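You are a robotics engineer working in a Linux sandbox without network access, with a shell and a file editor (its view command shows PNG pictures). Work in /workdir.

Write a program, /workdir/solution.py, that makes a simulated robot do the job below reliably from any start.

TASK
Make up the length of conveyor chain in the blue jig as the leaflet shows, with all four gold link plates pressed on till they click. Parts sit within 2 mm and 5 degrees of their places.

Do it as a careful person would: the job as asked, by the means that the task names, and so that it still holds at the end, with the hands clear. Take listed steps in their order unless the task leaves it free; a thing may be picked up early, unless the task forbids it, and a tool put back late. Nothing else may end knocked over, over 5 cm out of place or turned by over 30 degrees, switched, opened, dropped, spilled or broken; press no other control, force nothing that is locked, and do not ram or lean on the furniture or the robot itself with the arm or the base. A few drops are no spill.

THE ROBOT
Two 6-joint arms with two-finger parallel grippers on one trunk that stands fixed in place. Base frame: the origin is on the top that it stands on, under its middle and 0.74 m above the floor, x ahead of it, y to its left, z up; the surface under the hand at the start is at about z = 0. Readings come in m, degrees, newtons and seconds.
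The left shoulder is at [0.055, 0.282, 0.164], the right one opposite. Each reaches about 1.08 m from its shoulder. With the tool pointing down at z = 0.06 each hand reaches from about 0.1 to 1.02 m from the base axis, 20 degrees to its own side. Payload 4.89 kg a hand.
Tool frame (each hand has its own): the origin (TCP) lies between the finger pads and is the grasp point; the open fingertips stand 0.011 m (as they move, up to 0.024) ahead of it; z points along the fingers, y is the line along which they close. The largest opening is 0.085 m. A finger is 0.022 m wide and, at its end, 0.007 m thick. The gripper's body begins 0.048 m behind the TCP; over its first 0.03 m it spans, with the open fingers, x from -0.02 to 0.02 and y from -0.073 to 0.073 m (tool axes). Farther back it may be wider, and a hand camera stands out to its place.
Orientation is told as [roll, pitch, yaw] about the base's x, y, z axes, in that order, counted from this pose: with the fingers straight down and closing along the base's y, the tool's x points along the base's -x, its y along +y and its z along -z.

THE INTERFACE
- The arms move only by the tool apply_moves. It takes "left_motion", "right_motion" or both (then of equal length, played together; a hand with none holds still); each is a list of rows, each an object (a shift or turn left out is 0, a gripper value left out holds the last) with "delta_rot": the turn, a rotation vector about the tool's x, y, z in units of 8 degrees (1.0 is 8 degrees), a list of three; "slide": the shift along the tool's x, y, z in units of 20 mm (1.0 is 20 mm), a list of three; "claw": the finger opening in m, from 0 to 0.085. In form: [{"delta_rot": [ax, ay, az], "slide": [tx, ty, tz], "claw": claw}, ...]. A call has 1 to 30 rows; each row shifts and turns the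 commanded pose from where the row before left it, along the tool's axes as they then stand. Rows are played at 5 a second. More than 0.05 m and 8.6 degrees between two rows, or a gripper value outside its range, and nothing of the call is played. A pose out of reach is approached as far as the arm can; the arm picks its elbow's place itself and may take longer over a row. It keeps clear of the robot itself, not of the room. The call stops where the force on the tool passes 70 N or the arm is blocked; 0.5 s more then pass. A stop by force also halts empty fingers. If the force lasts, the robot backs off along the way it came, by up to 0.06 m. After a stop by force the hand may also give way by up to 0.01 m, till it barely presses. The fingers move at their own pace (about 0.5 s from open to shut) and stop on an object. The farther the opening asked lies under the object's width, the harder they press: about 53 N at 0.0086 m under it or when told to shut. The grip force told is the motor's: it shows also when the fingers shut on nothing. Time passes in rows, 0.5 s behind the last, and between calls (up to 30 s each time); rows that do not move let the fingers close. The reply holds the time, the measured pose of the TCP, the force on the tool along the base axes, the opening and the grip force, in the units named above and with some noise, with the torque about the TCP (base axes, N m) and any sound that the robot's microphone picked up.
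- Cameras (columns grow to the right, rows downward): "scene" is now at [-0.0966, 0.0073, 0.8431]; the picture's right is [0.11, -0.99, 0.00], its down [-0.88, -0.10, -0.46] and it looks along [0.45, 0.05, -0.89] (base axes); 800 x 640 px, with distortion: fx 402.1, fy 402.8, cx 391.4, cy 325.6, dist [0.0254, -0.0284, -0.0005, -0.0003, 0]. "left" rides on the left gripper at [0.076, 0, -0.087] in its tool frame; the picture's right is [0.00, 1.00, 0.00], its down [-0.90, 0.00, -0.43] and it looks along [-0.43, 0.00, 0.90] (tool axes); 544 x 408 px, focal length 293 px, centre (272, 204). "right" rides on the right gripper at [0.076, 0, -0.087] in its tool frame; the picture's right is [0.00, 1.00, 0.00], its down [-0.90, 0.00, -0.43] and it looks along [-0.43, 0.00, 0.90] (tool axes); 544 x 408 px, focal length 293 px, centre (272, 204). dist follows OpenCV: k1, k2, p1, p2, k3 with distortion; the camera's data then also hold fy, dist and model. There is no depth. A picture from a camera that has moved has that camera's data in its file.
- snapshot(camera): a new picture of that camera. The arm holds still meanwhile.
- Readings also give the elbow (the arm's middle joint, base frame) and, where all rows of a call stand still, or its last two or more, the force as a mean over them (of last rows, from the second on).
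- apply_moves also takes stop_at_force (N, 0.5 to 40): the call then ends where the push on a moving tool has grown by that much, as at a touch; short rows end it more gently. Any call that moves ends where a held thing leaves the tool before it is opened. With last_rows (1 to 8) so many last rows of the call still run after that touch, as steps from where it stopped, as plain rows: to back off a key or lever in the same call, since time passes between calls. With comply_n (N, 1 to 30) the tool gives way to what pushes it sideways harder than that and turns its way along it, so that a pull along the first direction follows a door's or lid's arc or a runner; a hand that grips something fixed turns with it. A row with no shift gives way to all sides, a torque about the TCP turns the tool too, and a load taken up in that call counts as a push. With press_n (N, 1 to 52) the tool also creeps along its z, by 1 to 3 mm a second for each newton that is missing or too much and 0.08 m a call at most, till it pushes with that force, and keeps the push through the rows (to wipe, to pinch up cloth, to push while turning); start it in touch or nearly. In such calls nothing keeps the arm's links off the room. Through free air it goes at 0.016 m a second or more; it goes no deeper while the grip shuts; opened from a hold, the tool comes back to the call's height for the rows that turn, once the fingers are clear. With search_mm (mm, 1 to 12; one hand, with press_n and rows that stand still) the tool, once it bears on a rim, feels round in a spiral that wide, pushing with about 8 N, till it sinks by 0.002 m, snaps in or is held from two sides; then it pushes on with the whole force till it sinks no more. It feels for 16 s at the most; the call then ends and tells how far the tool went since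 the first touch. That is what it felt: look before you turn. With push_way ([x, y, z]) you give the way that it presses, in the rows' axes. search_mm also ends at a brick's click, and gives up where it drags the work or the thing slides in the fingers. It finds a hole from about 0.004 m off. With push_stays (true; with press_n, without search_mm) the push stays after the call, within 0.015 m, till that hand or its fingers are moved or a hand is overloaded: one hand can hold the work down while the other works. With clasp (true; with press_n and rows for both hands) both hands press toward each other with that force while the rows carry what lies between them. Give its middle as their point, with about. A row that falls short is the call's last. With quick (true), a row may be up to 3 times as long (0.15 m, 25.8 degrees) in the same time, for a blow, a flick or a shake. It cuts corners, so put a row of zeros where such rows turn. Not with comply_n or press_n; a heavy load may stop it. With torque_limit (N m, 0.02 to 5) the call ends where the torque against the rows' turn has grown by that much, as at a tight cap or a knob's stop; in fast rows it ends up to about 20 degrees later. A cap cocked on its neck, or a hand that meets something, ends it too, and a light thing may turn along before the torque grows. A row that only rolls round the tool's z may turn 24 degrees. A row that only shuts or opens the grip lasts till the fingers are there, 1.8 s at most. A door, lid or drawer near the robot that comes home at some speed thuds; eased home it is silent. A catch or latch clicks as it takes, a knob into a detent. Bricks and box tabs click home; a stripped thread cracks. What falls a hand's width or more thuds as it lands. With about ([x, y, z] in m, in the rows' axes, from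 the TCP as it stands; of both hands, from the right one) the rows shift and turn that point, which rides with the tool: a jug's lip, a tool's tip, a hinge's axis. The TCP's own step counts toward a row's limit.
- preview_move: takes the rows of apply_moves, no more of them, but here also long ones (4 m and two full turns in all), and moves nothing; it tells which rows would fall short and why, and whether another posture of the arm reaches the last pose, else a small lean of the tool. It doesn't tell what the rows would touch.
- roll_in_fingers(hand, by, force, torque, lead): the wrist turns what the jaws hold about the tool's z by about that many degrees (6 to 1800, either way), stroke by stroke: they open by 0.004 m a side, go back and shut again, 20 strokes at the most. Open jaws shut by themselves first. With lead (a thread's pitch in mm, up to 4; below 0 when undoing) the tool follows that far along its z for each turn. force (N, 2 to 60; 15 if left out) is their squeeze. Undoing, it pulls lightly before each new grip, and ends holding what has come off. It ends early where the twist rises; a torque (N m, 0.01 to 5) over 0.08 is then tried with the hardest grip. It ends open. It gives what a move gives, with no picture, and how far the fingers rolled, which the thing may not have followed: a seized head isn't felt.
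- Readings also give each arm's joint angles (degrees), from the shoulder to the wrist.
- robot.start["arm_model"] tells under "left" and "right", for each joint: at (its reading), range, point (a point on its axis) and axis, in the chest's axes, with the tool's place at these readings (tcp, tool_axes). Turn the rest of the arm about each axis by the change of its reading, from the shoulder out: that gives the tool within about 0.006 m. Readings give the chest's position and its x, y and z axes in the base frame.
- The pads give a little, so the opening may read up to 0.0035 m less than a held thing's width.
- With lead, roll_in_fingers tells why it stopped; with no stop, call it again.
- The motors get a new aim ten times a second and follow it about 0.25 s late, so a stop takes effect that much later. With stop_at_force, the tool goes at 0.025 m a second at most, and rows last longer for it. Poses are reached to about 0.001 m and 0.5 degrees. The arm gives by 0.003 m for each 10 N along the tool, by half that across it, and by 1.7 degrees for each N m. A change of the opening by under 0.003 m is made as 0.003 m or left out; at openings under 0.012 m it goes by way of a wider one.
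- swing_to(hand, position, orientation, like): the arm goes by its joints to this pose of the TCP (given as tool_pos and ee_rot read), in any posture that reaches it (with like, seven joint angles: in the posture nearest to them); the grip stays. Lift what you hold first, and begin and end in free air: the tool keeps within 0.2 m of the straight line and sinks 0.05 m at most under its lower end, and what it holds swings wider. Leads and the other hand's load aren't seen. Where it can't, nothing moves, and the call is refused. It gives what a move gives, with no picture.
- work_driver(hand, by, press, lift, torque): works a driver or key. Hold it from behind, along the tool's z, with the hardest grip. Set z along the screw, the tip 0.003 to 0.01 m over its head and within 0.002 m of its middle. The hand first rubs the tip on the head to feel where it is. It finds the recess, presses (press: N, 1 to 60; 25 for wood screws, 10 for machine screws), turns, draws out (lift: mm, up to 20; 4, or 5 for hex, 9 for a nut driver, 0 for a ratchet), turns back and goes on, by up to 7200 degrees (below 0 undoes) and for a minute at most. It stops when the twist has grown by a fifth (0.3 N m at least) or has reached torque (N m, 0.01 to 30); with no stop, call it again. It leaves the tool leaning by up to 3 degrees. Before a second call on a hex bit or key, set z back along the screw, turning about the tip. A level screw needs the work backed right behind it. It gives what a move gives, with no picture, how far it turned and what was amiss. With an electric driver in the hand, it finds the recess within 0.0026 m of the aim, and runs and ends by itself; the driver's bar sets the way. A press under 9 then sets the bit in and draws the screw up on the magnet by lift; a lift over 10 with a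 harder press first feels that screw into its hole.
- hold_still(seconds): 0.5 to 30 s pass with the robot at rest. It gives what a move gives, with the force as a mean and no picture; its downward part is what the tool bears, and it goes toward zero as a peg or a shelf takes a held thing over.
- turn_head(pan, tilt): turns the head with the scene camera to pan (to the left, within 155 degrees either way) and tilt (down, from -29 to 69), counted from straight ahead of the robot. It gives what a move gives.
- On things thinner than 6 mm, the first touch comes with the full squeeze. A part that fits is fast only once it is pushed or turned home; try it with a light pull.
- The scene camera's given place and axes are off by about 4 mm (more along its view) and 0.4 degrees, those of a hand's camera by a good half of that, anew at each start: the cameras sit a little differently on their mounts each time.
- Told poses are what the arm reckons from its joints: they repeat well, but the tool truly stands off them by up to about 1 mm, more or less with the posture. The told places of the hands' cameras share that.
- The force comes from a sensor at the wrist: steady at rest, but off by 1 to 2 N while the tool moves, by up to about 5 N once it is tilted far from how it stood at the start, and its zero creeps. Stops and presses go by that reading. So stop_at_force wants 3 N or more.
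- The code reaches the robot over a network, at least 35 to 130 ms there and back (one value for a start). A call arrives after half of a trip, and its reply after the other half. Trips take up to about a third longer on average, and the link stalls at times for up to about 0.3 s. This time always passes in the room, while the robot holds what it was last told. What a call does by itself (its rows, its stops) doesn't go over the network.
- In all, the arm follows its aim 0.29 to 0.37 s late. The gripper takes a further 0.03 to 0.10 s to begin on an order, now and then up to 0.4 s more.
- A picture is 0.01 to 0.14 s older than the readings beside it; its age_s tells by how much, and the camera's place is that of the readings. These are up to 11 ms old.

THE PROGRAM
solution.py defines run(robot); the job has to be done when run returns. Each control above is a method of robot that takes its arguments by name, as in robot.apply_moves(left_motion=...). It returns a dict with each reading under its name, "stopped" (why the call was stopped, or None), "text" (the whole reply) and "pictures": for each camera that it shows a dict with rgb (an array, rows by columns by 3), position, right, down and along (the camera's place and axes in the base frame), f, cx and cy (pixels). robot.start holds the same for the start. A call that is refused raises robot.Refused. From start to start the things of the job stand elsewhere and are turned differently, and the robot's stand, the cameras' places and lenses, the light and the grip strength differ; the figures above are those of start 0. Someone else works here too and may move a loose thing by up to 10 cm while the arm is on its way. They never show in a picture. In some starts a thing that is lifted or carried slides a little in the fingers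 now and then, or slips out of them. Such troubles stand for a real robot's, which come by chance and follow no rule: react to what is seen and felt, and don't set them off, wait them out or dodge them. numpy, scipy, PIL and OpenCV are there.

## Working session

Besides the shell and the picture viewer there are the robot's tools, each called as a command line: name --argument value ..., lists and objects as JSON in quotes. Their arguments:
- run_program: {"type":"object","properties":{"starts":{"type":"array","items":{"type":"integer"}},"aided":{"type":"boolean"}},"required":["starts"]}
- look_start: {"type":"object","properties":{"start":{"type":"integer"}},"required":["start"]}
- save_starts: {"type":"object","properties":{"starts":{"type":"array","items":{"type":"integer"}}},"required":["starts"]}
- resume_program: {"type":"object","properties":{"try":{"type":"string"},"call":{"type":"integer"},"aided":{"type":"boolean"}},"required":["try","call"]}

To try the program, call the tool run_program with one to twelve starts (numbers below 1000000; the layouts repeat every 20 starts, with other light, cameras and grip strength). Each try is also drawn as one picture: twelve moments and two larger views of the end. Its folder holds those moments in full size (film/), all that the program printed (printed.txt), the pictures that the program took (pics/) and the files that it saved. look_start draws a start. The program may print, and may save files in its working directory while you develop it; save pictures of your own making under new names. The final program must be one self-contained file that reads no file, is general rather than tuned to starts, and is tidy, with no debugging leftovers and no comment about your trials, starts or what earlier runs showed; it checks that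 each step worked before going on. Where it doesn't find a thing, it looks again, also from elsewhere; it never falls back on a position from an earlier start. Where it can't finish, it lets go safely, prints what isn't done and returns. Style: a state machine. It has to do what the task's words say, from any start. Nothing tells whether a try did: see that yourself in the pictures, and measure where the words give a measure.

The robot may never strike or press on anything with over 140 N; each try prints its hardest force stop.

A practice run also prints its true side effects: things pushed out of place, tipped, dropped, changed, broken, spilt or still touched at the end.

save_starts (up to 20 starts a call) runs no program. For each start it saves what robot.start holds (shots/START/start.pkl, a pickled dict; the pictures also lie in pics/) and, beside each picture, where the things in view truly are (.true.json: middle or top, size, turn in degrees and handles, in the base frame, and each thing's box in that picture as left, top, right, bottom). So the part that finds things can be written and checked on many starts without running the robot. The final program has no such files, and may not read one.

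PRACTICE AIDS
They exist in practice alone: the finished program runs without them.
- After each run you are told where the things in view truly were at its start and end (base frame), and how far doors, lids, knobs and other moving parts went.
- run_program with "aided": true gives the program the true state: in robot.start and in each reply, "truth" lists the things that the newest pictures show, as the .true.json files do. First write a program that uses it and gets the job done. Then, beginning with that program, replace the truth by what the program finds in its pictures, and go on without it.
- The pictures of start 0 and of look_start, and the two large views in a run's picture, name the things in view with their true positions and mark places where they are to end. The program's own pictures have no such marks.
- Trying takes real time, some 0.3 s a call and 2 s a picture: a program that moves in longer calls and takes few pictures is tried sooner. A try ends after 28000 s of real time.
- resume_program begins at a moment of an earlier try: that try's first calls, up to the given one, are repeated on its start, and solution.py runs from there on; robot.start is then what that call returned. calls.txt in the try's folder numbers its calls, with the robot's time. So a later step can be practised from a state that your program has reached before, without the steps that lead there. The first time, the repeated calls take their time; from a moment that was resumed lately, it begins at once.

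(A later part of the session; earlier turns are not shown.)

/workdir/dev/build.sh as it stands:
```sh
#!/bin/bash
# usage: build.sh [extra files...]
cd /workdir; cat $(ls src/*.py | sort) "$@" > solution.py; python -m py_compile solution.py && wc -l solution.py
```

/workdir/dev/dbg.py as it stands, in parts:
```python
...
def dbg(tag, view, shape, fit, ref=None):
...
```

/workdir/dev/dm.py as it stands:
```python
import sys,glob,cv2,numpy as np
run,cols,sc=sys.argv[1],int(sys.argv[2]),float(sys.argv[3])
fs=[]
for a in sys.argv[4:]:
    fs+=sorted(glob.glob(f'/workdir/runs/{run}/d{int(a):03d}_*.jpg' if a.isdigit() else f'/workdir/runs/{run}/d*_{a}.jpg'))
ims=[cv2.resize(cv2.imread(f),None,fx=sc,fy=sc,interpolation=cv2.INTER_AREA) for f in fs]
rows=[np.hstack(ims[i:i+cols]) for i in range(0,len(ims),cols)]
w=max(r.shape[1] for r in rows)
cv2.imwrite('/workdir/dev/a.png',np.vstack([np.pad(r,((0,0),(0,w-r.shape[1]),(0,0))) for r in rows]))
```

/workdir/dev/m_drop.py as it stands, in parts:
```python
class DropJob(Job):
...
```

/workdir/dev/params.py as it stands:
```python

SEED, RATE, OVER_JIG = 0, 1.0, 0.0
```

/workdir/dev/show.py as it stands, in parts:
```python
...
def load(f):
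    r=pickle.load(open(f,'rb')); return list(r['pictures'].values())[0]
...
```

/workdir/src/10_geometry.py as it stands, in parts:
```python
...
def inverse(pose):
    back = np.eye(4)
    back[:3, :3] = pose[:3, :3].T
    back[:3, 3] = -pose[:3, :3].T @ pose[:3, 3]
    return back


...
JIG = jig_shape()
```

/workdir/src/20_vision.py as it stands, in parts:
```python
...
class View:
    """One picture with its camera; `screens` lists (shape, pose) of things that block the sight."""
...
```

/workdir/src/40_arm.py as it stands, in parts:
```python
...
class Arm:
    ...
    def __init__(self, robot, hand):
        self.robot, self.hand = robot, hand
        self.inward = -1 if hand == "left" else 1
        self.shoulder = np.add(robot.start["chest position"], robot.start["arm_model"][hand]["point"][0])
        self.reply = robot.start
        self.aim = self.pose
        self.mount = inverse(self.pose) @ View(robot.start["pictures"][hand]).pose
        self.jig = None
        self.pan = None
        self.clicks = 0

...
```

```bash
cd /workdir; sed -n '/link plate 1/,$p' runs/020_start0/log.txt | grep -v "^\[(" | grep -v "seat off\|seat score" | cut -c1-190 | sed -n 1,70p
```

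```text
[1688.4] locate link plate 1
  #149 locate score 0.99 n 116 at [490.86 150.99  14.25] yaw 177.4 tilt 0.0 
  grip 0.1 left 0.023 0 None
  #150 approach score 0.98 n 116 at [490.77 150.78  14.25] yaw 177.4 tilt 0.0 [ 0.09  0.21 -0.   -0.   -0.01 -0.04]
  gripped 0.0215 52.4 [-0.64 -0.26  0.82 -0.    0.09  0.06]
  DROP link plate 1 [-367.27   24.7    79.5 ] 50
link plate 1: test drop
LOST at [339.2 425.3  94.9] 1716.9
[1716.9] survey link plate 1
[1610.5] locate link plate 1
  #151 locate score 0.98 n 116 at [368.26 427.46   0.16] yaw 162.2 tilt 0.0 
  grip 0.1 left 0.023 0 None
  #152 approach score 0.98 n 116 at [368.43 427.66   0.13] yaw 162.1 tilt 0.0 [-0.1  -0.24 -0.03  0.   -0.   -0.12]
  gripped 0.0215 53.3 [-0.97 -0.17  0.5  -0.11 -0.1  -0.15]
  #153 held score 0.90 n 96 at [309.28 136.49  64.93] yaw 90.1 tilt 0.1 [-0.03  0.06  0.5   0.02 -0.24  0.04]
  mouth [ 0.14 -0.19 -0.15  0.11  0.03] down [ 0.06 -0.6  -0.34] [-2.7  1.4  8.6]
  touched [ 0.2   0.49  0.51 -0.17 -0.24  0.01] [-1.4  0.4  3.1]
  pressed [0] [-0.    1.09  0.91  0.03 -0.14  0.01] [-10.9   7.7  55.8] 0.0129 19.60000000000002
link plate 1: it has not clicked
[1771.9] survey link plate 1
[1610.5] locate link plate 1
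  #155 locate score 0.42 n 104 at [281.22  82.13  13.95] yaw 95.3 tilt 0.0 
  #156 search score 0.82 n 100 at [310.69 135.09  44.69] yaw -89.4 tilt 2.4 
  #157 search score 0.82 n 100 at [310.69 135.09  44.69] yaw -89.4 tilt 2.4 
  touched [-0.09 -0.17 -0.2  -0.17  0.21 -0.24] [ 0.3 -0.6  1.3]
  pressed [0] [-0.09  0.13  0.   -0.37  0.21 -0.14] [ -9.1 -14.   55.2] 0.0113 23.800000000000015
  ! 1821.8 [] stopped in row 4 (right hand): the held thing left the tool; the commanded pose is now the measured one [310.1 135.3  97.1] 0.0133
link plate 1: stopped in row 4 (right hand): the held thing left the tool; the commanded pose is now the measured one
[1822.7] survey link plate 1
[1833.5] locate link plate 1
  #158 locate score 0.25 n 36 at [311.91 166.9   13.94] yaw 89.9 tilt 0.0 
  #159 search score 0.89 n 97 at [310.79 135.57  44.49] yaw -89.5 tilt 0.4 
  #160 search score 0.89 n 97 at [310.79 135.57  44.49] yaw -89.5 tilt 0.4 
  touched [ 0.19  0.27 -0.1  -0.13 -0.11 -0.24] [-0.3 -0.7  1.1]
  ! 1873.5 [] stopped in row 3 (right hand): the force on the tool passed its limit at 70 N (the readings are from after the stop); the commanded pose is now the me [308.7 135.7  72.9] 0.012
  pressed [0] [-0.41  0.97 -0.2   0.47  0.09 -0.24] [ 0.6 -1.1  3.6] 0.0121 0.0
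[1874.8] locate link plate 2
  #161 locate score 0.98 n 116 at [488.91  92.41  14.03] yaw -2.6 tilt 0.0 
  grip 0.1 right 0.023 0 None
  #162 approach score 0.98 n 116 at [488.21  92.44  14.04] yaw -2.7 tilt 0.0 [-0.7   0.    0.01  0.    0.01 -0.05]
  gripped 0.0215 52.8 [-0.57  0.39  0.02 -0.09  0.19 -0.1 ]
  DROP link plate 2 [460.14  93.76  80.15] 39
link plate 2: test drop
LOST at [ 406.5 -434.5   98.5] 1900.9
[1900.9] survey link plate 2
[1910.0] locate link plate 2
  #163 locate score 0.96 n 116 at [ 432.03 -449.9    -0.16] yaw 39.1 tilt 0.0 
  grip 0.1 right 0.023 0 None
  #164 approach score 0.96 n 116 at [ 431.95 -449.73   -0.22] yaw 39.0 tilt 0.0 [ 0.04  0.18 -0.06 -0.    0.   -0.05]
  gripped 0.0215 52.5 [ 0.32 -0.47 -0.14 -0.09 -0.    0.24]
  #165 held score 0.89 n 96 at [311.15  73.07  62.42] yaw 89.8 tilt 0.0 [ 0.21 -0.05 -0.11  0.01 -0.14  0.08]
  mouth [-0.16 -0.44 -0.12 -0.18 -0.08] down [ 0.27 -0.62 -0.09] [ 0.3 -2.1  5.9]
  touched [-0.03 -0.45 -0.05  0.13 -0.04  0.16] [-0.2 -0.9  1.1]
  pressed [0] [-0.43 -1.15  0.15  0.13 -0.14  0.16] [ -6.8 -10.4  56.6] 0.0125 23.800000000000015
link plate 2: it has not clicked
[1963.7] survey link plate 2
[1979.9] locate link plate 2
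  #167 locate score 0.38 n 116 at [280.35  36.87  13.94] yaw 90.9 tilt 0.0 
  #168 search score 0.82 n 104 at [310.55  72.46  44.55] yaw -90.4 tilt 2.2 
  #169 search score 0.82 n 104 at [310.55  72.46  44.55] yaw -90.4 tilt 2.2 
  touched [ 0.01  0.67  0.01 -0.17  0.11  0.16] [ 0.6 -0.7  1.2]
  pressed [0] [0.51 1.97 0.51 0.03 0.11 0.06] [-5.1 -9.3 56.3] 0.0105 23.50000000000002
link plate 2: it has not clicked
[2015.8] survey link plate 2
[2027.3] locate link plate 2
  #170 locate score 0.22 n 36 at [312.25 103.61  13.93] yaw 89.8 tilt 0.0 
  #171 search score 0.86 n 96 at [310.46  72.15  44.76] yaw -90.2 tilt 0.4 
  #172 search score 0.86 n 96 at [310.46  72.15  44.76] yaw -90.2 tilt 0.4 
  touched [-0.51  0.33 -0.09 -0.03 -0.11 -0.04] [ 0.5 -0.3  1.2]
  pressed [0] [-0.91 -1.47  0.51  0.17 -0.11  0.06] [ -3.5 -13.3  56.8] 0.0101 23.400000000000016
```

```bash
cd /workdir; sed -n '/carrier link 1/,$p' runs/020_start5/log.txt | grep -v "seat off\|seat score\|calib\| jig score" | cut -c1-150 | sed -n 1,62p
```

```text
[2.4] survey carrier link 1
[('lin', 480, 158, 0), ('lin', 461, 43, 0), ('lin', 453, -14, 0), ('lin', 473, 101, 0), ('rol', 388, 484, 0), ('rol', 243, 50, 0), ('rol', 151, 248, 0
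[83.2] locate carrier link 1
  #11 locate score 0.92 n 209 at [ 359.35 -232.03    0.  ] yaw -168.4 tilt 0.0 
  grip 0.1 right 0.0413 0 None
  #12 approach score 0.91 n 210 at [ 359.4  -231.94   -0.06] yaw -168.4 tilt 0.0 [-0.06 -0.08 -0.06  0.01  0.   -0.01]
  gripped 0.0417 36.3 [-0.5  -0.2  -0.27 -0.19 -0.1  -0.21]
  DROP carrier link 1 [-325.92  -15.61   80.18] 60
carrier link 1: test drop
LOST at [321.  342.  101.1] 112.2
[112.2] survey carrier link 1
[('lin', 481, 158, 0), ('lin', 473, 101, 0), ('lin', 452, -13, 0), ('lin', 461, 44, 0), ('rol', 388, 484, 0), ('rol', 243, 50, 0), ('rol', 151, 248, 0
[124.0] locate carrier link 1
  #13 locate score 0.25 n 212 at [238.85 265.66  -0.01] yaw 26.0 tilt 0.0 
  #14 search score 0.19 n 251 at [265.97 229.21  16.72] yaw -91.3 tilt 102.8 
  #15 search score 0.19 n 251 at [265.97 229.21  16.72] yaw -91.3 tilt 102.8 
carrier link 1: it does not lie where it seemed to
[153.2] survey carrier link 1
[('lin', 481, 158, 0), ('lin', 461, 44, 0), ('lin', 473, 101, 0), ('lin', 452, -13, 0), ('rol', 388, 484, 0), ('rol', 243, 50, 0), ('rol', 151, 248, 0
[165.8] locate carrier link 1
  #16 locate score 0.18 n 159 at [245.44 267.74   0.02] yaw -155.3 tilt 0.0 
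  #17 search score 0.21 n 161 at [244.25 269.37   1.11] yaw -155.9 tilt 3.1 
  #18 search score 0.21 n 161 at [244.25 269.37   1.11] yaw -155.9 tilt 3.1 
carrier link 1: it does not lie where it seemed to
[204.6] survey carrier link 1
[('lin', 481, 158, 0), ('lin', 461, 43, 0), ('lin', 473, 101, 0), ('lin', 452, -13, 0), ('rol', 388, 484, 0), ('rol', 243, 50, 0), ('rol', 150, 248, 0
[216.6] locate carrier link 1
  #19 locate score 0.34 n 186 at [244.11 264.67   0.03] yaw -140.1 tilt 0.0 
  #20 search score 0.21 n 197 at [241.86 263.62  -2.03] yaw -140.8 tilt 1.7 
  #21 search score 0.21 n 197 at [241.86 263.62  -2.03] yaw -140.8 tilt 1.7 
carrier link 1: it does not lie where it seemed to
[254.0] survey carrier link 1
[('lin', 480, 158, 0), ('lin', 473, 101, 0), ('lin', 461, 44, 0), ('lin', 452, -13, 0), ('rol', 389, 484, 0), ('rol', 243, 50, 0), ('rol', 150, 248, 0
[272.4] locate carrier link 1
  #22 locate score 0.89 n 193 at [ 312.96 -451.03    0.03] yaw 133.1 tilt 0.0 
  grip 2.8 right 0.0413 20 None
  #23 approach score 0.85 n 210 at [ 313.26 -450.65    0.07] yaw 133.1 tilt 0.0 [ 0.07 -0.48  0.04  0.   -0.01  0.04]
  gripped 0.0417 36.9 [ 0.01 -0.56 -0.08 -0.26  0.    0.18]
  #24 held score 0.85 n 189 at [310.34 135.48  64.14] yaw -89.9 tilt 0.2 [-0.04  0.37 -0.    0.15  0.03  0.08]
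  mouth [ 0.1   0.48  0.11 -0.1   0.11] down [-0.1   0.17 -0.15] [0.3 0.1 2.9]
  #27 placed score 0.88 n 199 at [309.69 135.28  12.13] yaw -89.9 tilt 0.2 [ 0.2  -0.11  0.28 -0.18  0.09  0.15]
[317.0] locate carrier link 2
  #28 locate score 0.38 n 216 at [204.53 -83.76   0.04] yaw -41.3 tilt 0.0 
  #29 search score 0.13 n 227 at [ 255.02 -104.59   27.55] yaw -91.0 tilt 119.9 
  #30 search score 0.13 n 227 at [ 255.02 -104.59   27.55] yaw -91.0 tilt 119.9 
carrier link 2: it does not lie where it seemed to
[336.8] survey carrier link 2
[('lin', 480, 158, 0), ('lin', 452, -13, 0), ('lin', 461, 44, 0), ('lin', 473, 101, 0), ('rol', 388, 484, 0), ('rol', 243, 50, 0), ('rol', 150, 248, 0
[346.5] locate carrier link 2
  #31 locate score 0.34 n 193 at [ 205.08 -305.15   -0.04] yaw 108.8 tilt 0.0 
  #32 search score 0.00 n 194 at [ 204.75 -304.87   -0.07] yaw 108.6 tilt 0.6 
  #33 search score 0.00 n 194 at [ 204.75 -304.87   -0.07] yaw 108.6 tilt 0.6 
carrier link 2: it does not lie where it seemed to
[375.2] survey carrier link 2
[('lin', 480, 158, 0), ('lin', 462, 44, 0), ('lin', 473, 101, 0), ('lin', 452, -13, 0), ('rol', 388, 484, 0), ('rol', 243, 50, 0), ('rol', 151, 248, 0
[346.5] locate carrier link 2
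  #34 locate score 0.24 n 193 at [178.67 354.44   0.02] yaw 49.3 tilt 0.0 
  #35 search score 0.52 n 188 at [191.34 370.14  32.42] yaw -162.8 tilt 104.6 
  #36 search score 0.52 n 188 at [191.34 370.14  32.42] yaw -162.8 tilt 104.6 
carrier link 2: no hand has room to take it
[419.7] survey carrier link 2
[('lin', 479, 158, 0), ('lin', 451, -13, 0), ('lin', 473, 101, 0), ('lin', 462, 44, 0), ('rol', 388, 484, 0), ('rol', 243, 50, 0), ('rol', 150, 248, 0
```

```bash
cd /workdir; ls runs/020_start0 | grep -v "^d[0-9]"; ls runs/020_start0/film | head -30 | tr '\n' ' '; grep -n "DROP\|grip [0-9]\|landed\|pressed\|touched\|heard\|  ! " runs/020_start0/log.txt | cut -c1-135 | sed -n 1,75p; cat > dev/m_p.py <<'E'

def run(robot):
    r=robot.snapshot(camera="scene")
    for t in r["truth"] if isinstance(r["truth"],list) else r["truth"].get("things",[]):
        print(t)
E
dev/build.sh dev/dbg.py dev/m_p.py; tail -2 runs/020_start0/calls.txt; python dev/dm.py 020_start0 4 0.8 149 151 161 163 156 159 168 171
```

```text
calls.txt
film
film.png
log.txt
pics
printed.txt
solution.py
00_0s.png 01_111s.png 02_298s.png 03_520s.png 04_831s.png 05_1097s.png 06_1454s.png 07_1724s.png 08_1980s.png 09_2131s.png 10_2341s.png 11_2531s.png 21:  grip 0.2 right 0.0413 0 None
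24:  DROP carrier link 1 [388.16 113.84  80.18] 52
45:  grip 0.1 left 0.0413 0 None
57:  grip 0.7 right 0.0413 0 None
60:  DROP carrier link 2 [540.05  11.68  80.04] 60
104:  grip 2.7 left 0.0095 54 (array([ 0.24, -0.29,  0.  ]), 0, 48)
107:  landed [-0.73 -0.41  0.26  0.15 -0.1  -0.13] [-0.4 -0.2  4.5]
110:  grip 0.2 left 0.0413 0 None
122:  grip 0.1 left 0.0413 0 None
125:  DROP pin link 1 [-277.17   98.58   79.68] 41
134:  grip 20.1 right 0.0413 2 (array([ 0.44, -0.31,  0.01]), 106, 2)
137:  landed [ 0.3   0.05  0.55  0.17  0.2  -0.04] [ 0.4 -0.7  1.2]
142:  grip 3.1 right 0.0413 55 (array([ 0.43, -0.3 , -0.  ]), 0, 48)
145:  landed [-0.32  0.07 -0.03  0.07 -0.3   0.33] [ 1.  -2.3 -0.4]
148:  grip 0.1 right 0.0413 0 None
155:  ! 763.7 [] stopped in row 2 (right hand): it sank and bears again, or is held from two sides; the commanded pose is now the measu
162:  grip 0.1 left 0.0413 0 None
165:  ! 814.7 [] stopped in row 5 (left hand): the held thing left the tool; the commanded pose is now the measured one [ 118.1 -199.7 
172:  grip 0.1 left 0.0413 0 None
175:  DROP pin link 2 [380.71   9.71  80.23] 62
184:  grip 20.1 right 0.0413 2 (array([ 0.45, -0.29,  0.01]), 102, 2)
187:  landed [ 0.62 -0.4   0.47 -0.2  -0.19 -0.1 ] [0.5 0.3 0.4]
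206:  grip 2.9 left 0.0413 46 (array([ 0.27, -0.31,  0.  ]), 0, 56)
209:  landed [ 0.74 -0.1  -0.1   0.08  0.2  -0.06] [-0.4  1.   6.3]
212:  grip 0.0 left 0.0413 0 None
224:  grip 0.0 left 0.023 0 None
227:  DROP roller link 1 [-341.03  198.67   79.74] 42
234:  grip 0.1 left 0.023 0 None
246:  grip 0.2 left 0.023 0 None
249:  DROP roller link 2 [386.73  17.7   80.25] 60
258:  grip 3.1 right 0.0568 46 (array([ 0.44, -0.28, -0.  ]), 0, 44)
261:  landed [-0.13 -0.2  -0.87 -0.03 -0.2   0.07] [ 0.  -1.5  1.4]
264:  grip 0.1 right 0.023 0 None
267:  ! 1246.7 [] stopped in row 5 (right hand): the held thing left the tool; the commanded pose is now the measured one [ 436.3 -283.
274:  grip 0.0 right 0.023 0 None
286:  grip 0.1 right 0.023 0 None
289:  DROP roller link 3 [518.28 237.71  80.33] 52
298:  grip 3.1 right 0.0568 46 (array([ 0.51, -0.4 , -0.  ]), 0, 44)
301:  landed [-1.81  0.3  -1.47 -0.03 -0.1   0.07] [ 0.1 -1.8  1. ]
304:  grip 0.2 right 0.023 0 None
323:  grip 0.1 left 0.023 0 None
326:  DROP roller link 4 [-456.98  238.82   79.67] 37
333:  grip 0.1 left 0.023 0 None
345:  grip 0.1 left 0.023 0 None
348:  DROP roller link 5 [-273.05  186.58   79.79] 59
357:  grip 3.0 left 0.0568 46 (array([0.33, 0.41, 0.  ]), 0, 44)
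360:  landed [ 0.16  0.3  -1.2  -0.23 -0.2  -0.07] [-0.5  0.3  0.9]
363:  grip 0.1 left 0.023 0 None
375:  grip 0.1 left 0.023 0 None
378:  DROP link plate 1 [-367.27   24.7    79.5 ] 50
385:  grip 0.1 left 0.023 0 None
392:  touched [ 0.2   0.49  0.51 -0.17 -0.24  0.01] [-1.4  0.4  3.1]
393:  pressed [0] [-0.    1.09  0.91  0.03 -0.14  0.01] [-10.9   7.7  55.8] 0.0129 19.60000000000002
401:  touched [-0.09 -0.17 -0.2  -0.17  0.21 -0.24] [ 0.3 -0.6  1.3]
402:  pressed [0] [-0.09  0.13  0.   -0.37  0.21 -0.14] [ -9.1 -14.   55.2] 0.0113 23.800000000000015
403:  ! 1821.8 [] stopped in row 4 (right hand): the held thing left the tool; the commanded pose is now the measured one [310.1 135.3 
411:  touched [ 0.19  0.27 -0.1  -0.13 -0.11 -0.24] [-0.3 -0.7  1.1]
412:  ! 1873.5 [] stopped in row 3 (right hand): the force on the tool passed its limit at 70 N (the readings are from after the stop);
413:  pressed [0] [-0.41  0.97 -0.2   0.47  0.09 -0.24] [ 0.6 -1.1  3.6] 0.0121 0.0
416:  grip 0.1 right 0.023 0 None
419:  DROP link plate 2 [460.14  93.76  80.15] 39
426:  grip 0.1 right 0.023 0 None
433:  touched [-0.03 -0.45 -0.05  0.13 -0.04  0.16] [-0.2 -0.9  1.1]
434:  pressed [0] [-0.43 -1.15  0.15  0.13 -0.14  0.16] [ -6.8 -10.4  56.6] 0.0125 23.800000000000015
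442:  touched [ 0.01  0.67  0.01 -0.17  0.11  0.16] [ 0.6 -0.7  1.2]
443:  pressed [0] [0.51 1.97 0.51 0.03 0.11 0.06] [-5.1 -9.3 56.3] 0.0105 23.50000000000002
451:  touched [-0.51  0.33 -0.09 -0.03 -0.11 -0.04] [ 0.5 -0.3  1.2]
452:  pressed [0] [-0.91 -1.47  0.51  0.17 -0.11  0.06] [ -3.5 -13.3  56.8] 0.0101 23.400000000000016
453:  ! 2069.6 [] stopped in row 4 (right hand): the held thing left the tool; the commanded pose is now the measured one [309.1  72.7 
459:  grip 0.1 right 0.023 0 None
462:  DROP link plate 3 [382.06  13.84  80.06] 47
469:  grip 0.0 right 0.023 0 None
476:  touched [-0.48 -0.4   0.56  0.23 -0.21  0.14] [ 1.1 -0.9  0.8]
477:  pressed [0] [-0.68 -1.4   0.65  0.13 -0.11  0.14] [-6.8 -8.6 59.1] 0.0129 23.90000000000003
485:  touched [-0.29  0.31 -0.09 -0.07 -0.09 -0.04] [ 0.3 -0.1  1.4]
1714 solution.py
1349 2530.5 s apply_moves
1350 2530.6 s snapshot
```

View /workdir/dev/a.png

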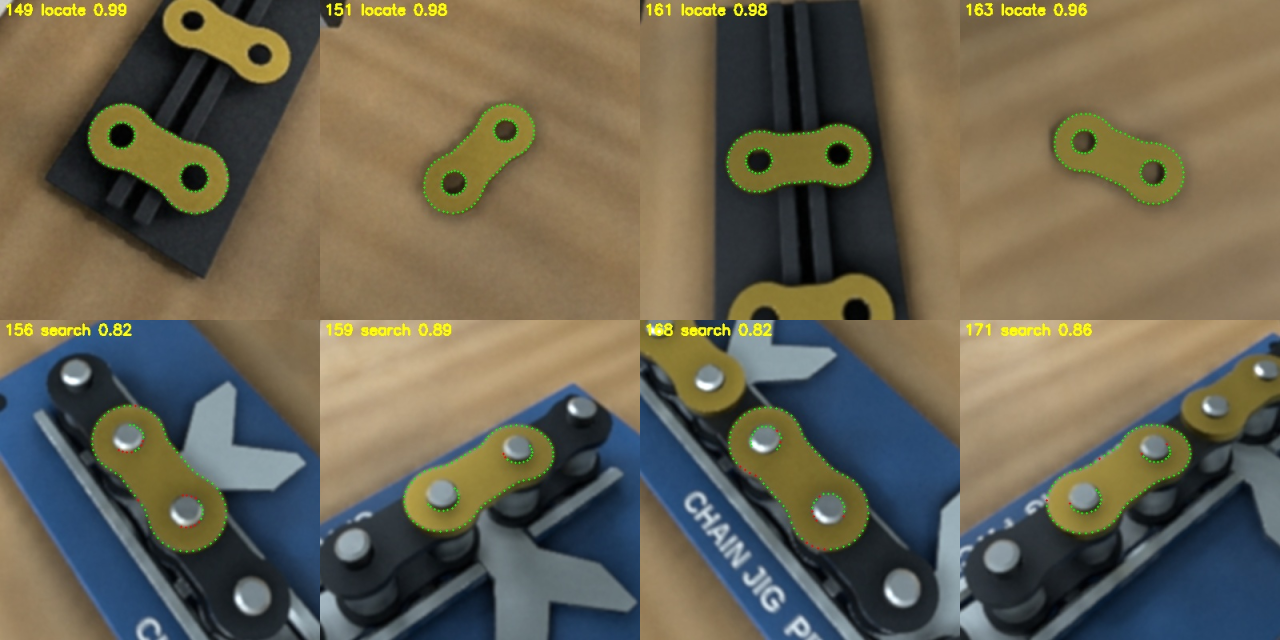

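resume_program --try "020_start0" --call 1350 --aided true

```text
start 0: the program ran to its end; ended at 2531 s after 1 calls; force stops 1, the hardest at 70 N; side effects: none; picture: runs/021_start0/film.png
truly, at the start (base frame, m): roller link middle [0.195, 0.066, 0.014], turned 16.0 degrees; roller link middle [0.217, 0.149, 0.014], turned -173.0 degrees; roller link middle [0.615, 0.288, 0.014], turned 36.0 degrees; roller link middle [0.253, 0.268, 0.014], turned -24.0 degrees; roller link middle [0.347, 0.426, 0.014], turned 41.0 degrees; carrier link middle [0.433, -0.18, 0.02], turned -48.0 degrees; pin link middle [0.118, -0.201, 0.02], turned 69.0 degrees; carrier link middle [0.259, -0.345, 0.02], turned 175.0 degrees; pin link middle [0.185, -0.052, 0.02], turned -65.0 degrees; link plate middle [0.491, 0.15, 0.016], turned -3.0 degrees; link plate middle [0.489, 0.092, 0.016], turned -3.0 degrees; link plate middle [0.486, 0.034, 0.016], turned -3.0 degrees; link plate middle [0.483, -0.024, 0.016], turned -3.0 degrees; leaflet middle [0.677, -0.07, 0.133], turned -92.0 degrees; plate rest middle [0.487, 0.063, 0.007], turned -93.0 degrees
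truly, at the end (base frame, m): roller link middle [0.311, 0.104, 0.03], turned -91.0 degrees; roller link middle [0.31, 0.167, 0.03], turned 91.0 degrees; roller link middle [0.31, -0.024, 0.03], turned 90.0 degrees; roller link middle [0.31, 0.04, 0.03], turned -90.0 degrees; roller link middle [0.31, -0.087, 0.03], turned -88.0 degrees; carrier link middle [0.333, 0.008, 0.032], turned -91.0 degrees; pin link middle [0.31, -0.055, 0.032], turned -90.0 degrees; carrier link middle [0.333, 0.136, 0.032], turned -90.0 degrees; pin link middle [0.31, 0.072, 0.032], turned 89.0 degrees; link plate middle [0.311, 0.136, 0.047], turned 90.0 degrees; link plate middle [0.31, 0.072, 0.047], turned 90.0 degrees; link plate middle [0.31, -0.055, 0.047], turned 90.0 degrees; link plate middle [0.31, 0.008, 0.047], turned 90.0 degrees
{'name': 'roller link', 'centre': [0.311, 0.104, 0.03], 'size': [0.057, 0.024, 0.029], 'yaw': -91.0, 'tilt': 180, 'foot_top_z': [0.016, 0.045]}
{'name': 'roller link', 'centre': [0.31, 0.167, 0.03], 'size': [0.057, 0.024, 0.029], 'yaw': 91.0, 'tilt': 0, 'foot_top_z': [0.016, 0.045]}
{'name': 'roller link', 'centre': [0.31, -0.024, 0.03], 'size': [0.057, 0.024, 0.029], 'yaw': 90.0, 'tilt': 0, 'foot_top_z': [0.016, 0.045]}
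{'name': 'roller link', 'centre': [0.31, 0.04, 0.03], 'size': [0.057, 0.024, 0.029], 'yaw': -90.0, 'tilt': 180, 'foot_top_z': [0.016, 0.045]}
{'name': 'roller link', 'centre': [0.31, -0.087, 0.03], 'size': [0.057, 0.024, 0.029], 'yaw': -88.0, 'tilt': 180, 'foot_top_z': [0.016, 0.045]}
{'name': 'carrier link', 'centre': [0.333, 0.008, 0.032], 'size': [0.057, 0.07, 0.04], 'yaw': -91.0, 'tilt': 0, 'foot_top_z': [0.012, 0.052]}
{'name': 'pin link', 'centre': [0.31, -0.055, 0.032], 'size': [0.057, 0.025, 0.04], 'yaw': -90.0, 'tilt': 0, 'foot_top_z': [0.012, 0.052]}
{'name': 'carrier link', 'centre': [0.333, 0.136, 0.032], 'size': [0.057, 0.07, 0.04], 'yaw': -90.0, 'tilt': 0, 'foot_top_z': [0.012, 0.052]}
{'name': 'pin link', 'centre': [0.31, 0.072, 0.032], 'size': [0.057, 0.025, 0.04], 'yaw': 89.0, 'tilt': 0, 'foot_top_z': [0.012, 0.052]}
{'name': 'link plate', 'centre': [0.311, 0.136, 0.047], 'size': [0.057, 0.024, 0.004], 'yaw': 90.0, 'tilt': 180, 'foot_top_z': [0.045, 0.049]}
{'name': 'link plate', 'centre': [0.31, 0.072, 0.047], 'size': [0.057, 0.024, 0.004], 'yaw': 90.0, 'tilt': 180, 'foot_top_z': [0.045, 0.049]}
{'name': 'link plate', 'centre': [0.31, -0.055, 0.047], 'size': [0.057, 0.024, 0.004], 'yaw': 90.0, 'tilt': 180, 'foot_top_z': [0.045, 0.049]}
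{'name': 'link plate', 'centre': [0.31, 0.008, 0.047], 'size': [0.057, 0.024, 0.004], 'yaw': 90.0, 'tilt': 180, 'foot_top_z': [0.045, 0.049]}
```

```bash
cd /workdir; awk '$2>1683 && $2<1692' runs/020_start0/calls.txt; grep -n "locate link plate 1" runs/017_start14/log.txt; T=$(grep "locate link plate 1" runs/017_start14/log.txt | head -1 | tr -d '[]' | cut -d' ' -f1); awk -v t=$T '$2>t-2 && $2<t+1' runs/017_start14/calls.txt
cat > dev/m_from.py <<'E'

def run(robot):
    import contextlib
    job = JOB(robot)
    for seat in job.seats[:FILLED]:
        seat.filled = True
    with open("log.txt", "w") as log, contextlib.redirect_stdout(log):
        job.run()
    print("".join(l[:80].rstrip() + "\n" for l in open("log.txt") if not l.startswith(("  ", "[", "calib", "LOST")) and "test drop" not in l)[-700:])
    r = robot.snapshot(camera="scene")
    print([(t["name"][:6], t["centre"][1], t["tilt"]) for t in r.get("truth", []) if t["tilt"] > 3])
E
python - <<'E'
f='/workdir/src/40_arm.py'
s=open(f).read()
print('pictures' , s.count('robot.start["pictures"][hand]'))
s=s.replace('''        self.mount = inverse(self.pose) @ View(robot.start["pictures"][hand]).pose
''','''        self.mount = inverse(self.pose) @ View(robot.snapshot(camera=hand)["pictures"][hand]).pose
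''')
open(f,'w').write(s)
E
grep -n "robot.start" src/*.py; python - <<'E'
import pickle
d=pickle.load(open('/workdir/shots/0/start.pkl','rb')); print(d['arm_model']['left']['point'][0], d['arm_model']['right']['point'][0], d['chest position'])
E
```

```text
862 1684.3 s apply_moves
863 1685.8 s apply_moves
864 1686.9 s apply_moves
865 1688.4 s apply_moves
866 1688.5 s snapshot
867 1689.0 s preview_move
868 1691.4 s apply_moves
869 1691.5 s snapshot
127:[479.4] locate link plate 1
279 477.9 s apply_moves
280 479.4 s apply_moves
281 479.5 s snapshot
282 480.0 s preview_move
pictures 1
src/40_arm.py:43:        self.shoulder = np.add(robot.start["chest position"], robot.start["arm_model"][hand]["point"][0])
src/40_arm.py:44:        self.reply = robot.start
[0.06, 0.42, 0.0] [0.06, -0.42, 0.0] [-0.0, 0.0, 0.1639]
```

```bash
cd /workdir; python - <<'E'
f='/workdir/src/40_arm.py'
s=open(f).read()
s=s.replace('View(robot.snapshot(camera=hand)["pictures"][hand])','View(robot.start["pictures"][hand])')
open(f,'w').write(s)
f='/workdir/dev/m_from.py'
s=open(f).read()
s=s.replace('''    job = JOB(robot)
''','''    st = dict(robot.hold_still(seconds=0.5))
    st["arm_model"] = {"left": {"point": [[.06, .42, 0]]}, "right": {"point": [[.06, -.42, 0]]}}
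    st["pictures"] = {h: robot.snapshot(camera=h)["pictures"][h] for h in ("left", "right", "scene")}
    robot.start = st
    job = JOB(robot)
''')
open(f,'w').write(s)
E
cat > dev/from.sh <<'E'
#!/bin/bash
# filled, seed, rate, over_jig
echo -e "\nFILLED, SEED, RATE, OVER_JIG = $1, $2, $3, $4\nJOB = lambda robot: DropJob(robot)" > /workdir/dev/params.py
/workdir/dev/build.sh dev/dbg.py dev/params.py dev/m_drop.py dev/m_from.py $5
E
chmod +x dev/from.sh; dev/from.sh 9 0 0.0 0.0
```

```text
1760 solution.py
```

resume_program --try "020_start0" --call 865 --aided true

```text
start 0: the program ran to its end; ended at 2301 s after 353 calls; force stops 0; side effects: none; picture: runs/022_start0/film.png
truly, at the start (base frame, m): roller link middle [0.195, 0.066, 0.014], turned 16.0 degrees; roller link middle [0.217, 0.149, 0.014], turned -173.0 degrees; roller link middle [0.615, 0.288, 0.014], turned 36.0 degrees; roller link middle [0.253, 0.268, 0.014], turned -24.0 degrees; roller link middle [0.347, 0.426, 0.014], turned 41.0 degrees; carrier link middle [0.433, -0.18, 0.02], turned -48.0 degrees; pin link middle [0.118, -0.201, 0.02], turned 69.0 degrees; carrier link middle [0.259, -0.345, 0.02], turned 175.0 degrees; pin link middle [0.185, -0.052, 0.02], turned -65.0 degrees; link plate middle [0.491, 0.15, 0.016], turned -3.0 degrees; link plate middle [0.489, 0.092, 0.016], turned -3.0 degrees; link plate middle [0.486, 0.034, 0.016], turned -3.0 degrees; link plate middle [0.483, -0.024, 0.016], turned -3.0 degrees; leaflet middle [0.677, -0.07, 0.133], turned -92.0 degrees; plate rest middle [0.487, 0.063, 0.007], turned -93.0 degrees
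truly, at the end (base frame, m): roller link middle [0.31, 0.104, 0.03], turned -90.0 degrees; roller link middle [0.31, 0.167, 0.03], turned 90.0 degrees; roller link middle [0.309, -0.023, 0.03], turned 90.0 degrees; roller link middle [0.31, 0.04, 0.03], turned -90.0 degrees; roller link middle [0.31, -0.087, 0.03], turned -91.0 degrees; carrier link middle [0.333, 0.008, 0.032], turned -91.0 degrees; pin link middle [0.31, -0.055, 0.032], turned -89.0 degrees; carrier link middle [0.333, 0.135, 0.032], turned -90.0 degrees; pin link middle [0.31, 0.072, 0.032], turned 91.0 degrees; link plate middle [0.491, 0.15, 0.016], turned -3.0 degrees; link plate middle [0.489, 0.092, 0.016], turned -3.0 degrees; link plate middle [0.486, 0.034, 0.016], turned -3.0 degrees; link plate middle [0.483, -0.024, 0.016], turned -3.0 degrees
rrier link 1: the left camera did not get a clear sight of the jig
carrier link 1: the left camera did not get a clear sight of the jig
carrier link 1: the left camera did not get a clear sight of the jig
carrier link 1: the left camera did not get a clear sight of the jig
carrier link 1: the left camera did not get a clear sight of the jig
carrier link 1: the left camera did not get a clear sight of the jig
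carrier link 1: the left camera did not get a clear sight of the jig
carrier link 1: the left camera did not get a clear sight of the jig
carrier link 1: the left camera did not get a clear sight of the jig
Not done: link plate 1 is not in place, link plate 2 is not in place, link plate

[('roller', 0.104, 180), ('roller', 0.04, 180), ('roller', -0.087, 180)]
```

```bash
cd /workdir; python - <<'E'
f='/workdir/dev/m_from.py'
s=open(f).read()
s=s.replace('''    with open("log.txt", "w")''','''    plain, empty, G = calibrate, JIG, job.assembly
    G.sharp = empty.sharp

    def patched(cell, arm, jig):
        globals()["JIG"] = G
        try:
            plain(cell, arm, jig)
        finally:
            globals()["JIG"] = empty
    globals()["calibrate"] = patched
    with open("log.txt", "w")''')
open(f,'w').write(s)
E
dev/from.sh 9 0 0.0 0.0
```

```text
1770 solution.py
```

resume_program --try "020_start0" --call 865 --aided true

```text
start 0: the program ran to its end; ended at 1968 s after 185 calls; force stops 0; side effects: none; picture: runs/023_start0/film.png
truly, at the start (base frame, m): roller link middle [0.195, 0.066, 0.014], turned 16.0 degrees; roller link middle [0.217, 0.149, 0.014], turned -173.0 degrees; roller link middle [0.615, 0.288, 0.014], turned 36.0 degrees; roller link middle [0.253, 0.268, 0.014], turned -24.0 degrees; roller link middle [0.347, 0.426, 0.014], turned 41.0 degrees; carrier link middle [0.433, -0.18, 0.02], turned -48.0 degrees; pin link middle [0.118, -0.201, 0.02], turned 69.0 degrees; carrier link middle [0.259, -0.345, 0.02], turned 175.0 degrees; pin link middle [0.185, -0.052, 0.02], turned -65.0 degrees; link plate middle [0.491, 0.15, 0.016], turned -3.0 degrees; link plate middle [0.489, 0.092, 0.016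], turned -3.0 degrees; link plate middle [0.486, 0.034, 0.016], turned -3.0 degrees; link plate middle [0.483, -0.024, 0.016], turned -3.0 degrees; leaflet middle [0.677, -0.07, 0.133], turned -92.0 degrees; plate rest middle [0.487, 0.063, 0.007], turned -93.0 degrees
truly, at the end (base frame, m): roller link middle [0.31, 0.104, 0.03], turned -90.0 degrees; roller link middle [0.31, 0.167, 0.03], turned 90.0 degrees; roller link middle [0.31, -0.023, 0.03], turned 90.0 degrees; roller link middle [0.31, 0.041, 0.03], turned -90.0 degrees; roller link middle [0.31, -0.087, 0.03], turned -91.0 degrees; carrier link middle [0.333, 0.008, 0.032], turned -91.0 degrees; pin link middle [0.31, -0.055, 0.032], turned -90.0 degrees; carrier link middle [0.333, 0.135, 0.032], turned -90.0 degrees; pin link middle [0.31, 0.072, 0.032], turned 90.0 degrees; link plate middle [0.31, 0.136, 0.047], turned -90.0 degrees; link plate middle [0.31, 0.072, 0.047], turned 90.0 degrees; link plate middle [0.31, -0.055, 0.047], turned 90.0 degrees; link plate middle [0.31, 0.009, 0.047], turned 90.0 degrees
The chain is made up, with all four plates clicked on.

[('roller', 0.104, 180), ('roller', 0.041, 180), ('roller', -0.087, 180)]
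```

```bash
cd /workdir; grep "^\[(" runs/020_start5/log.txt | sed -n '2p;7,8p' | cut -c1-900; grep "search score\|locate score" runs/020_start5/log.txt | sed -n '16,80p' | awk '{print $1,$2,$4,$8,$9,$10,$11}' | tr '\n' ';' | cut -c1-1500; ls runs/020_start5/pics/*scene.png | head -4; python - <<'E'
import cv2,glob,numpy as np
f=sorted(glob.glob('/workdir/runs/020_start5/pics/*scene.png'))[2]
a=cv2.imread(f)[250:450,80:347]; a=cv2.resize(a,(533,400),interpolation=cv2.INTER_CUBIC)
ims=[a]+[cv2.imread(glob.glob(f'/workdir/runs/020_start5/d{n:03d}_*.jpg')[0]) for n in (34,35,36)]
cv2.imwrite('/workdir/dev/a.png',np.hstack(ims))
E
```

```text
[('lin', 481, 158, 0), ('lin', 473, 101, 0), ('lin', 452, -13, 0), ('lin', 461, 44, 0), ('rol', 388, 484, 0), ('rol', 243, 50, 0), ('rol', 151, 248, 0), ('car', 241, 263, -2), ('rol', 479, 255, 0), ('car', 304, -469, 0), ('pin', 206, -313, 0), ('pin', 209, -87, 0), ('pin', 191, 368, 0), ('car', 321, 342, -1.5)]
[('lin', 480, 158, 0), ('lin', 462, 44, 0), ('lin', 473, 101, 0), ('lin', 452, -13, 0), ('rol', 388, 484, 0), ('rol', 243, 50, 0), ('rol', 151, 248, 0), ('rol', 241, 263, 0), ('rol', 479, 255, 0), ('pin', 206, -313, 0), ('pin', 209, -87, 0), ('pin', 191, 369, 0)]
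[('lin', 479, 158, 0), ('lin', 451, -13, 0), ('lin', 473, 101, 0), ('lin', 462, 44, 0), ('rol', 388, 484, 0), ('rol', 243, 50, 0), ('rol', 150, 248, 0), ('rol', 241, 263, 0), ('rol', 479, 255, 0), ('pin', 206, -313, 0), ('pin', 208, -87, 0), ('pin', 191, 368, 0)]
#32 search 0.00 [ 204.75 -304.87 -0.07];#33 search 0.00 [ 204.75 -304.87 -0.07];#34 locate 0.24 [178.67 354.44 0.02] yaw;#35 search 0.52 [191.34 370.14 32.42] yaw;#36 search 0.52 [191.34 370.14 32.42] yaw;#37 locate 0.22 [406.78 -9.71 -0.03] yaw;#38 search 0.33 [290.86 -24.9 19.91] yaw;#39 search 0.33 [290.86 -24.9 19.91] yaw;#40 locate 0.25 [589.2 252.57 -0.04] yaw;#41 search 0.29 [587.73 238.52 41.48] yaw;#42 search 0.29 [587.73 238.52 41.48] yaw;#43 locate 0.15 [ 318.65 -108.54 -0.04];#44 search 0.40 [303.75 -14.19 60.8 ];#45 search 0.40 [303.75 -14.19 60.8 ];#46 locate 0.25 [265.53 85.73 0. ];#47 search 0.34 [295.41 91.03 20.67] yaw;#48 search 0.34 [295.41 91.03 20.67] yaw;#49 locate 0.30 [613.83 -29.21 -0.04] yaw;#50 search 0.26 [618.5 -41.43 26.4 ];#51 search 0.26 [618.5 -41.43 26.4 ];#52 locate 0.34 [272.59 50.67 -0.05] yaw;#53 search 0.24 [335.54 60.18 61.08] yaw;#54 search 0.24 [335.54 60.18 61.08] yaw;#55 locate 0.09 [ 324.88 -110.5 -0.07];#56 search 0.27 [294.67 -51.31 64.68] yaw;#57 search 0.27 [294.67 -51.31 64.68] yaw;#58 locate 0.33 [589.29 254.36 -0.02] yaw;#59 search 0.40 [581.52 227.82 59.39] yaw;#60 search 0.40 [581.52 227.82 59.39] yaw;#61 locate 0.41 [203.1 -84.77 0. ];#62 search 0.40 [203.18 -84.98 -0.3 ];#63 search 0.40 [203.18 -84.98 -0.3 ];#64 locate 0.21 [266. 86.12 -0.03] yaw;#65 search 0.31 [328.79 95.5 14.61] yaw;#66 search 0.31 [328.79 95.5 14.61] yaw;#67 locate 0.27 [ 596.54 -108.78 -0.06];#68 search 0.23 [ 581.81 -152.15 28.58];#69 search 0.23 
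runs/020_start5/pics/000_scene.png
runs/020_start5/pics/011_scene.png
runs/020_start5/pics/083_scene.png
runs/020_start5/pics/100_scene.png
```

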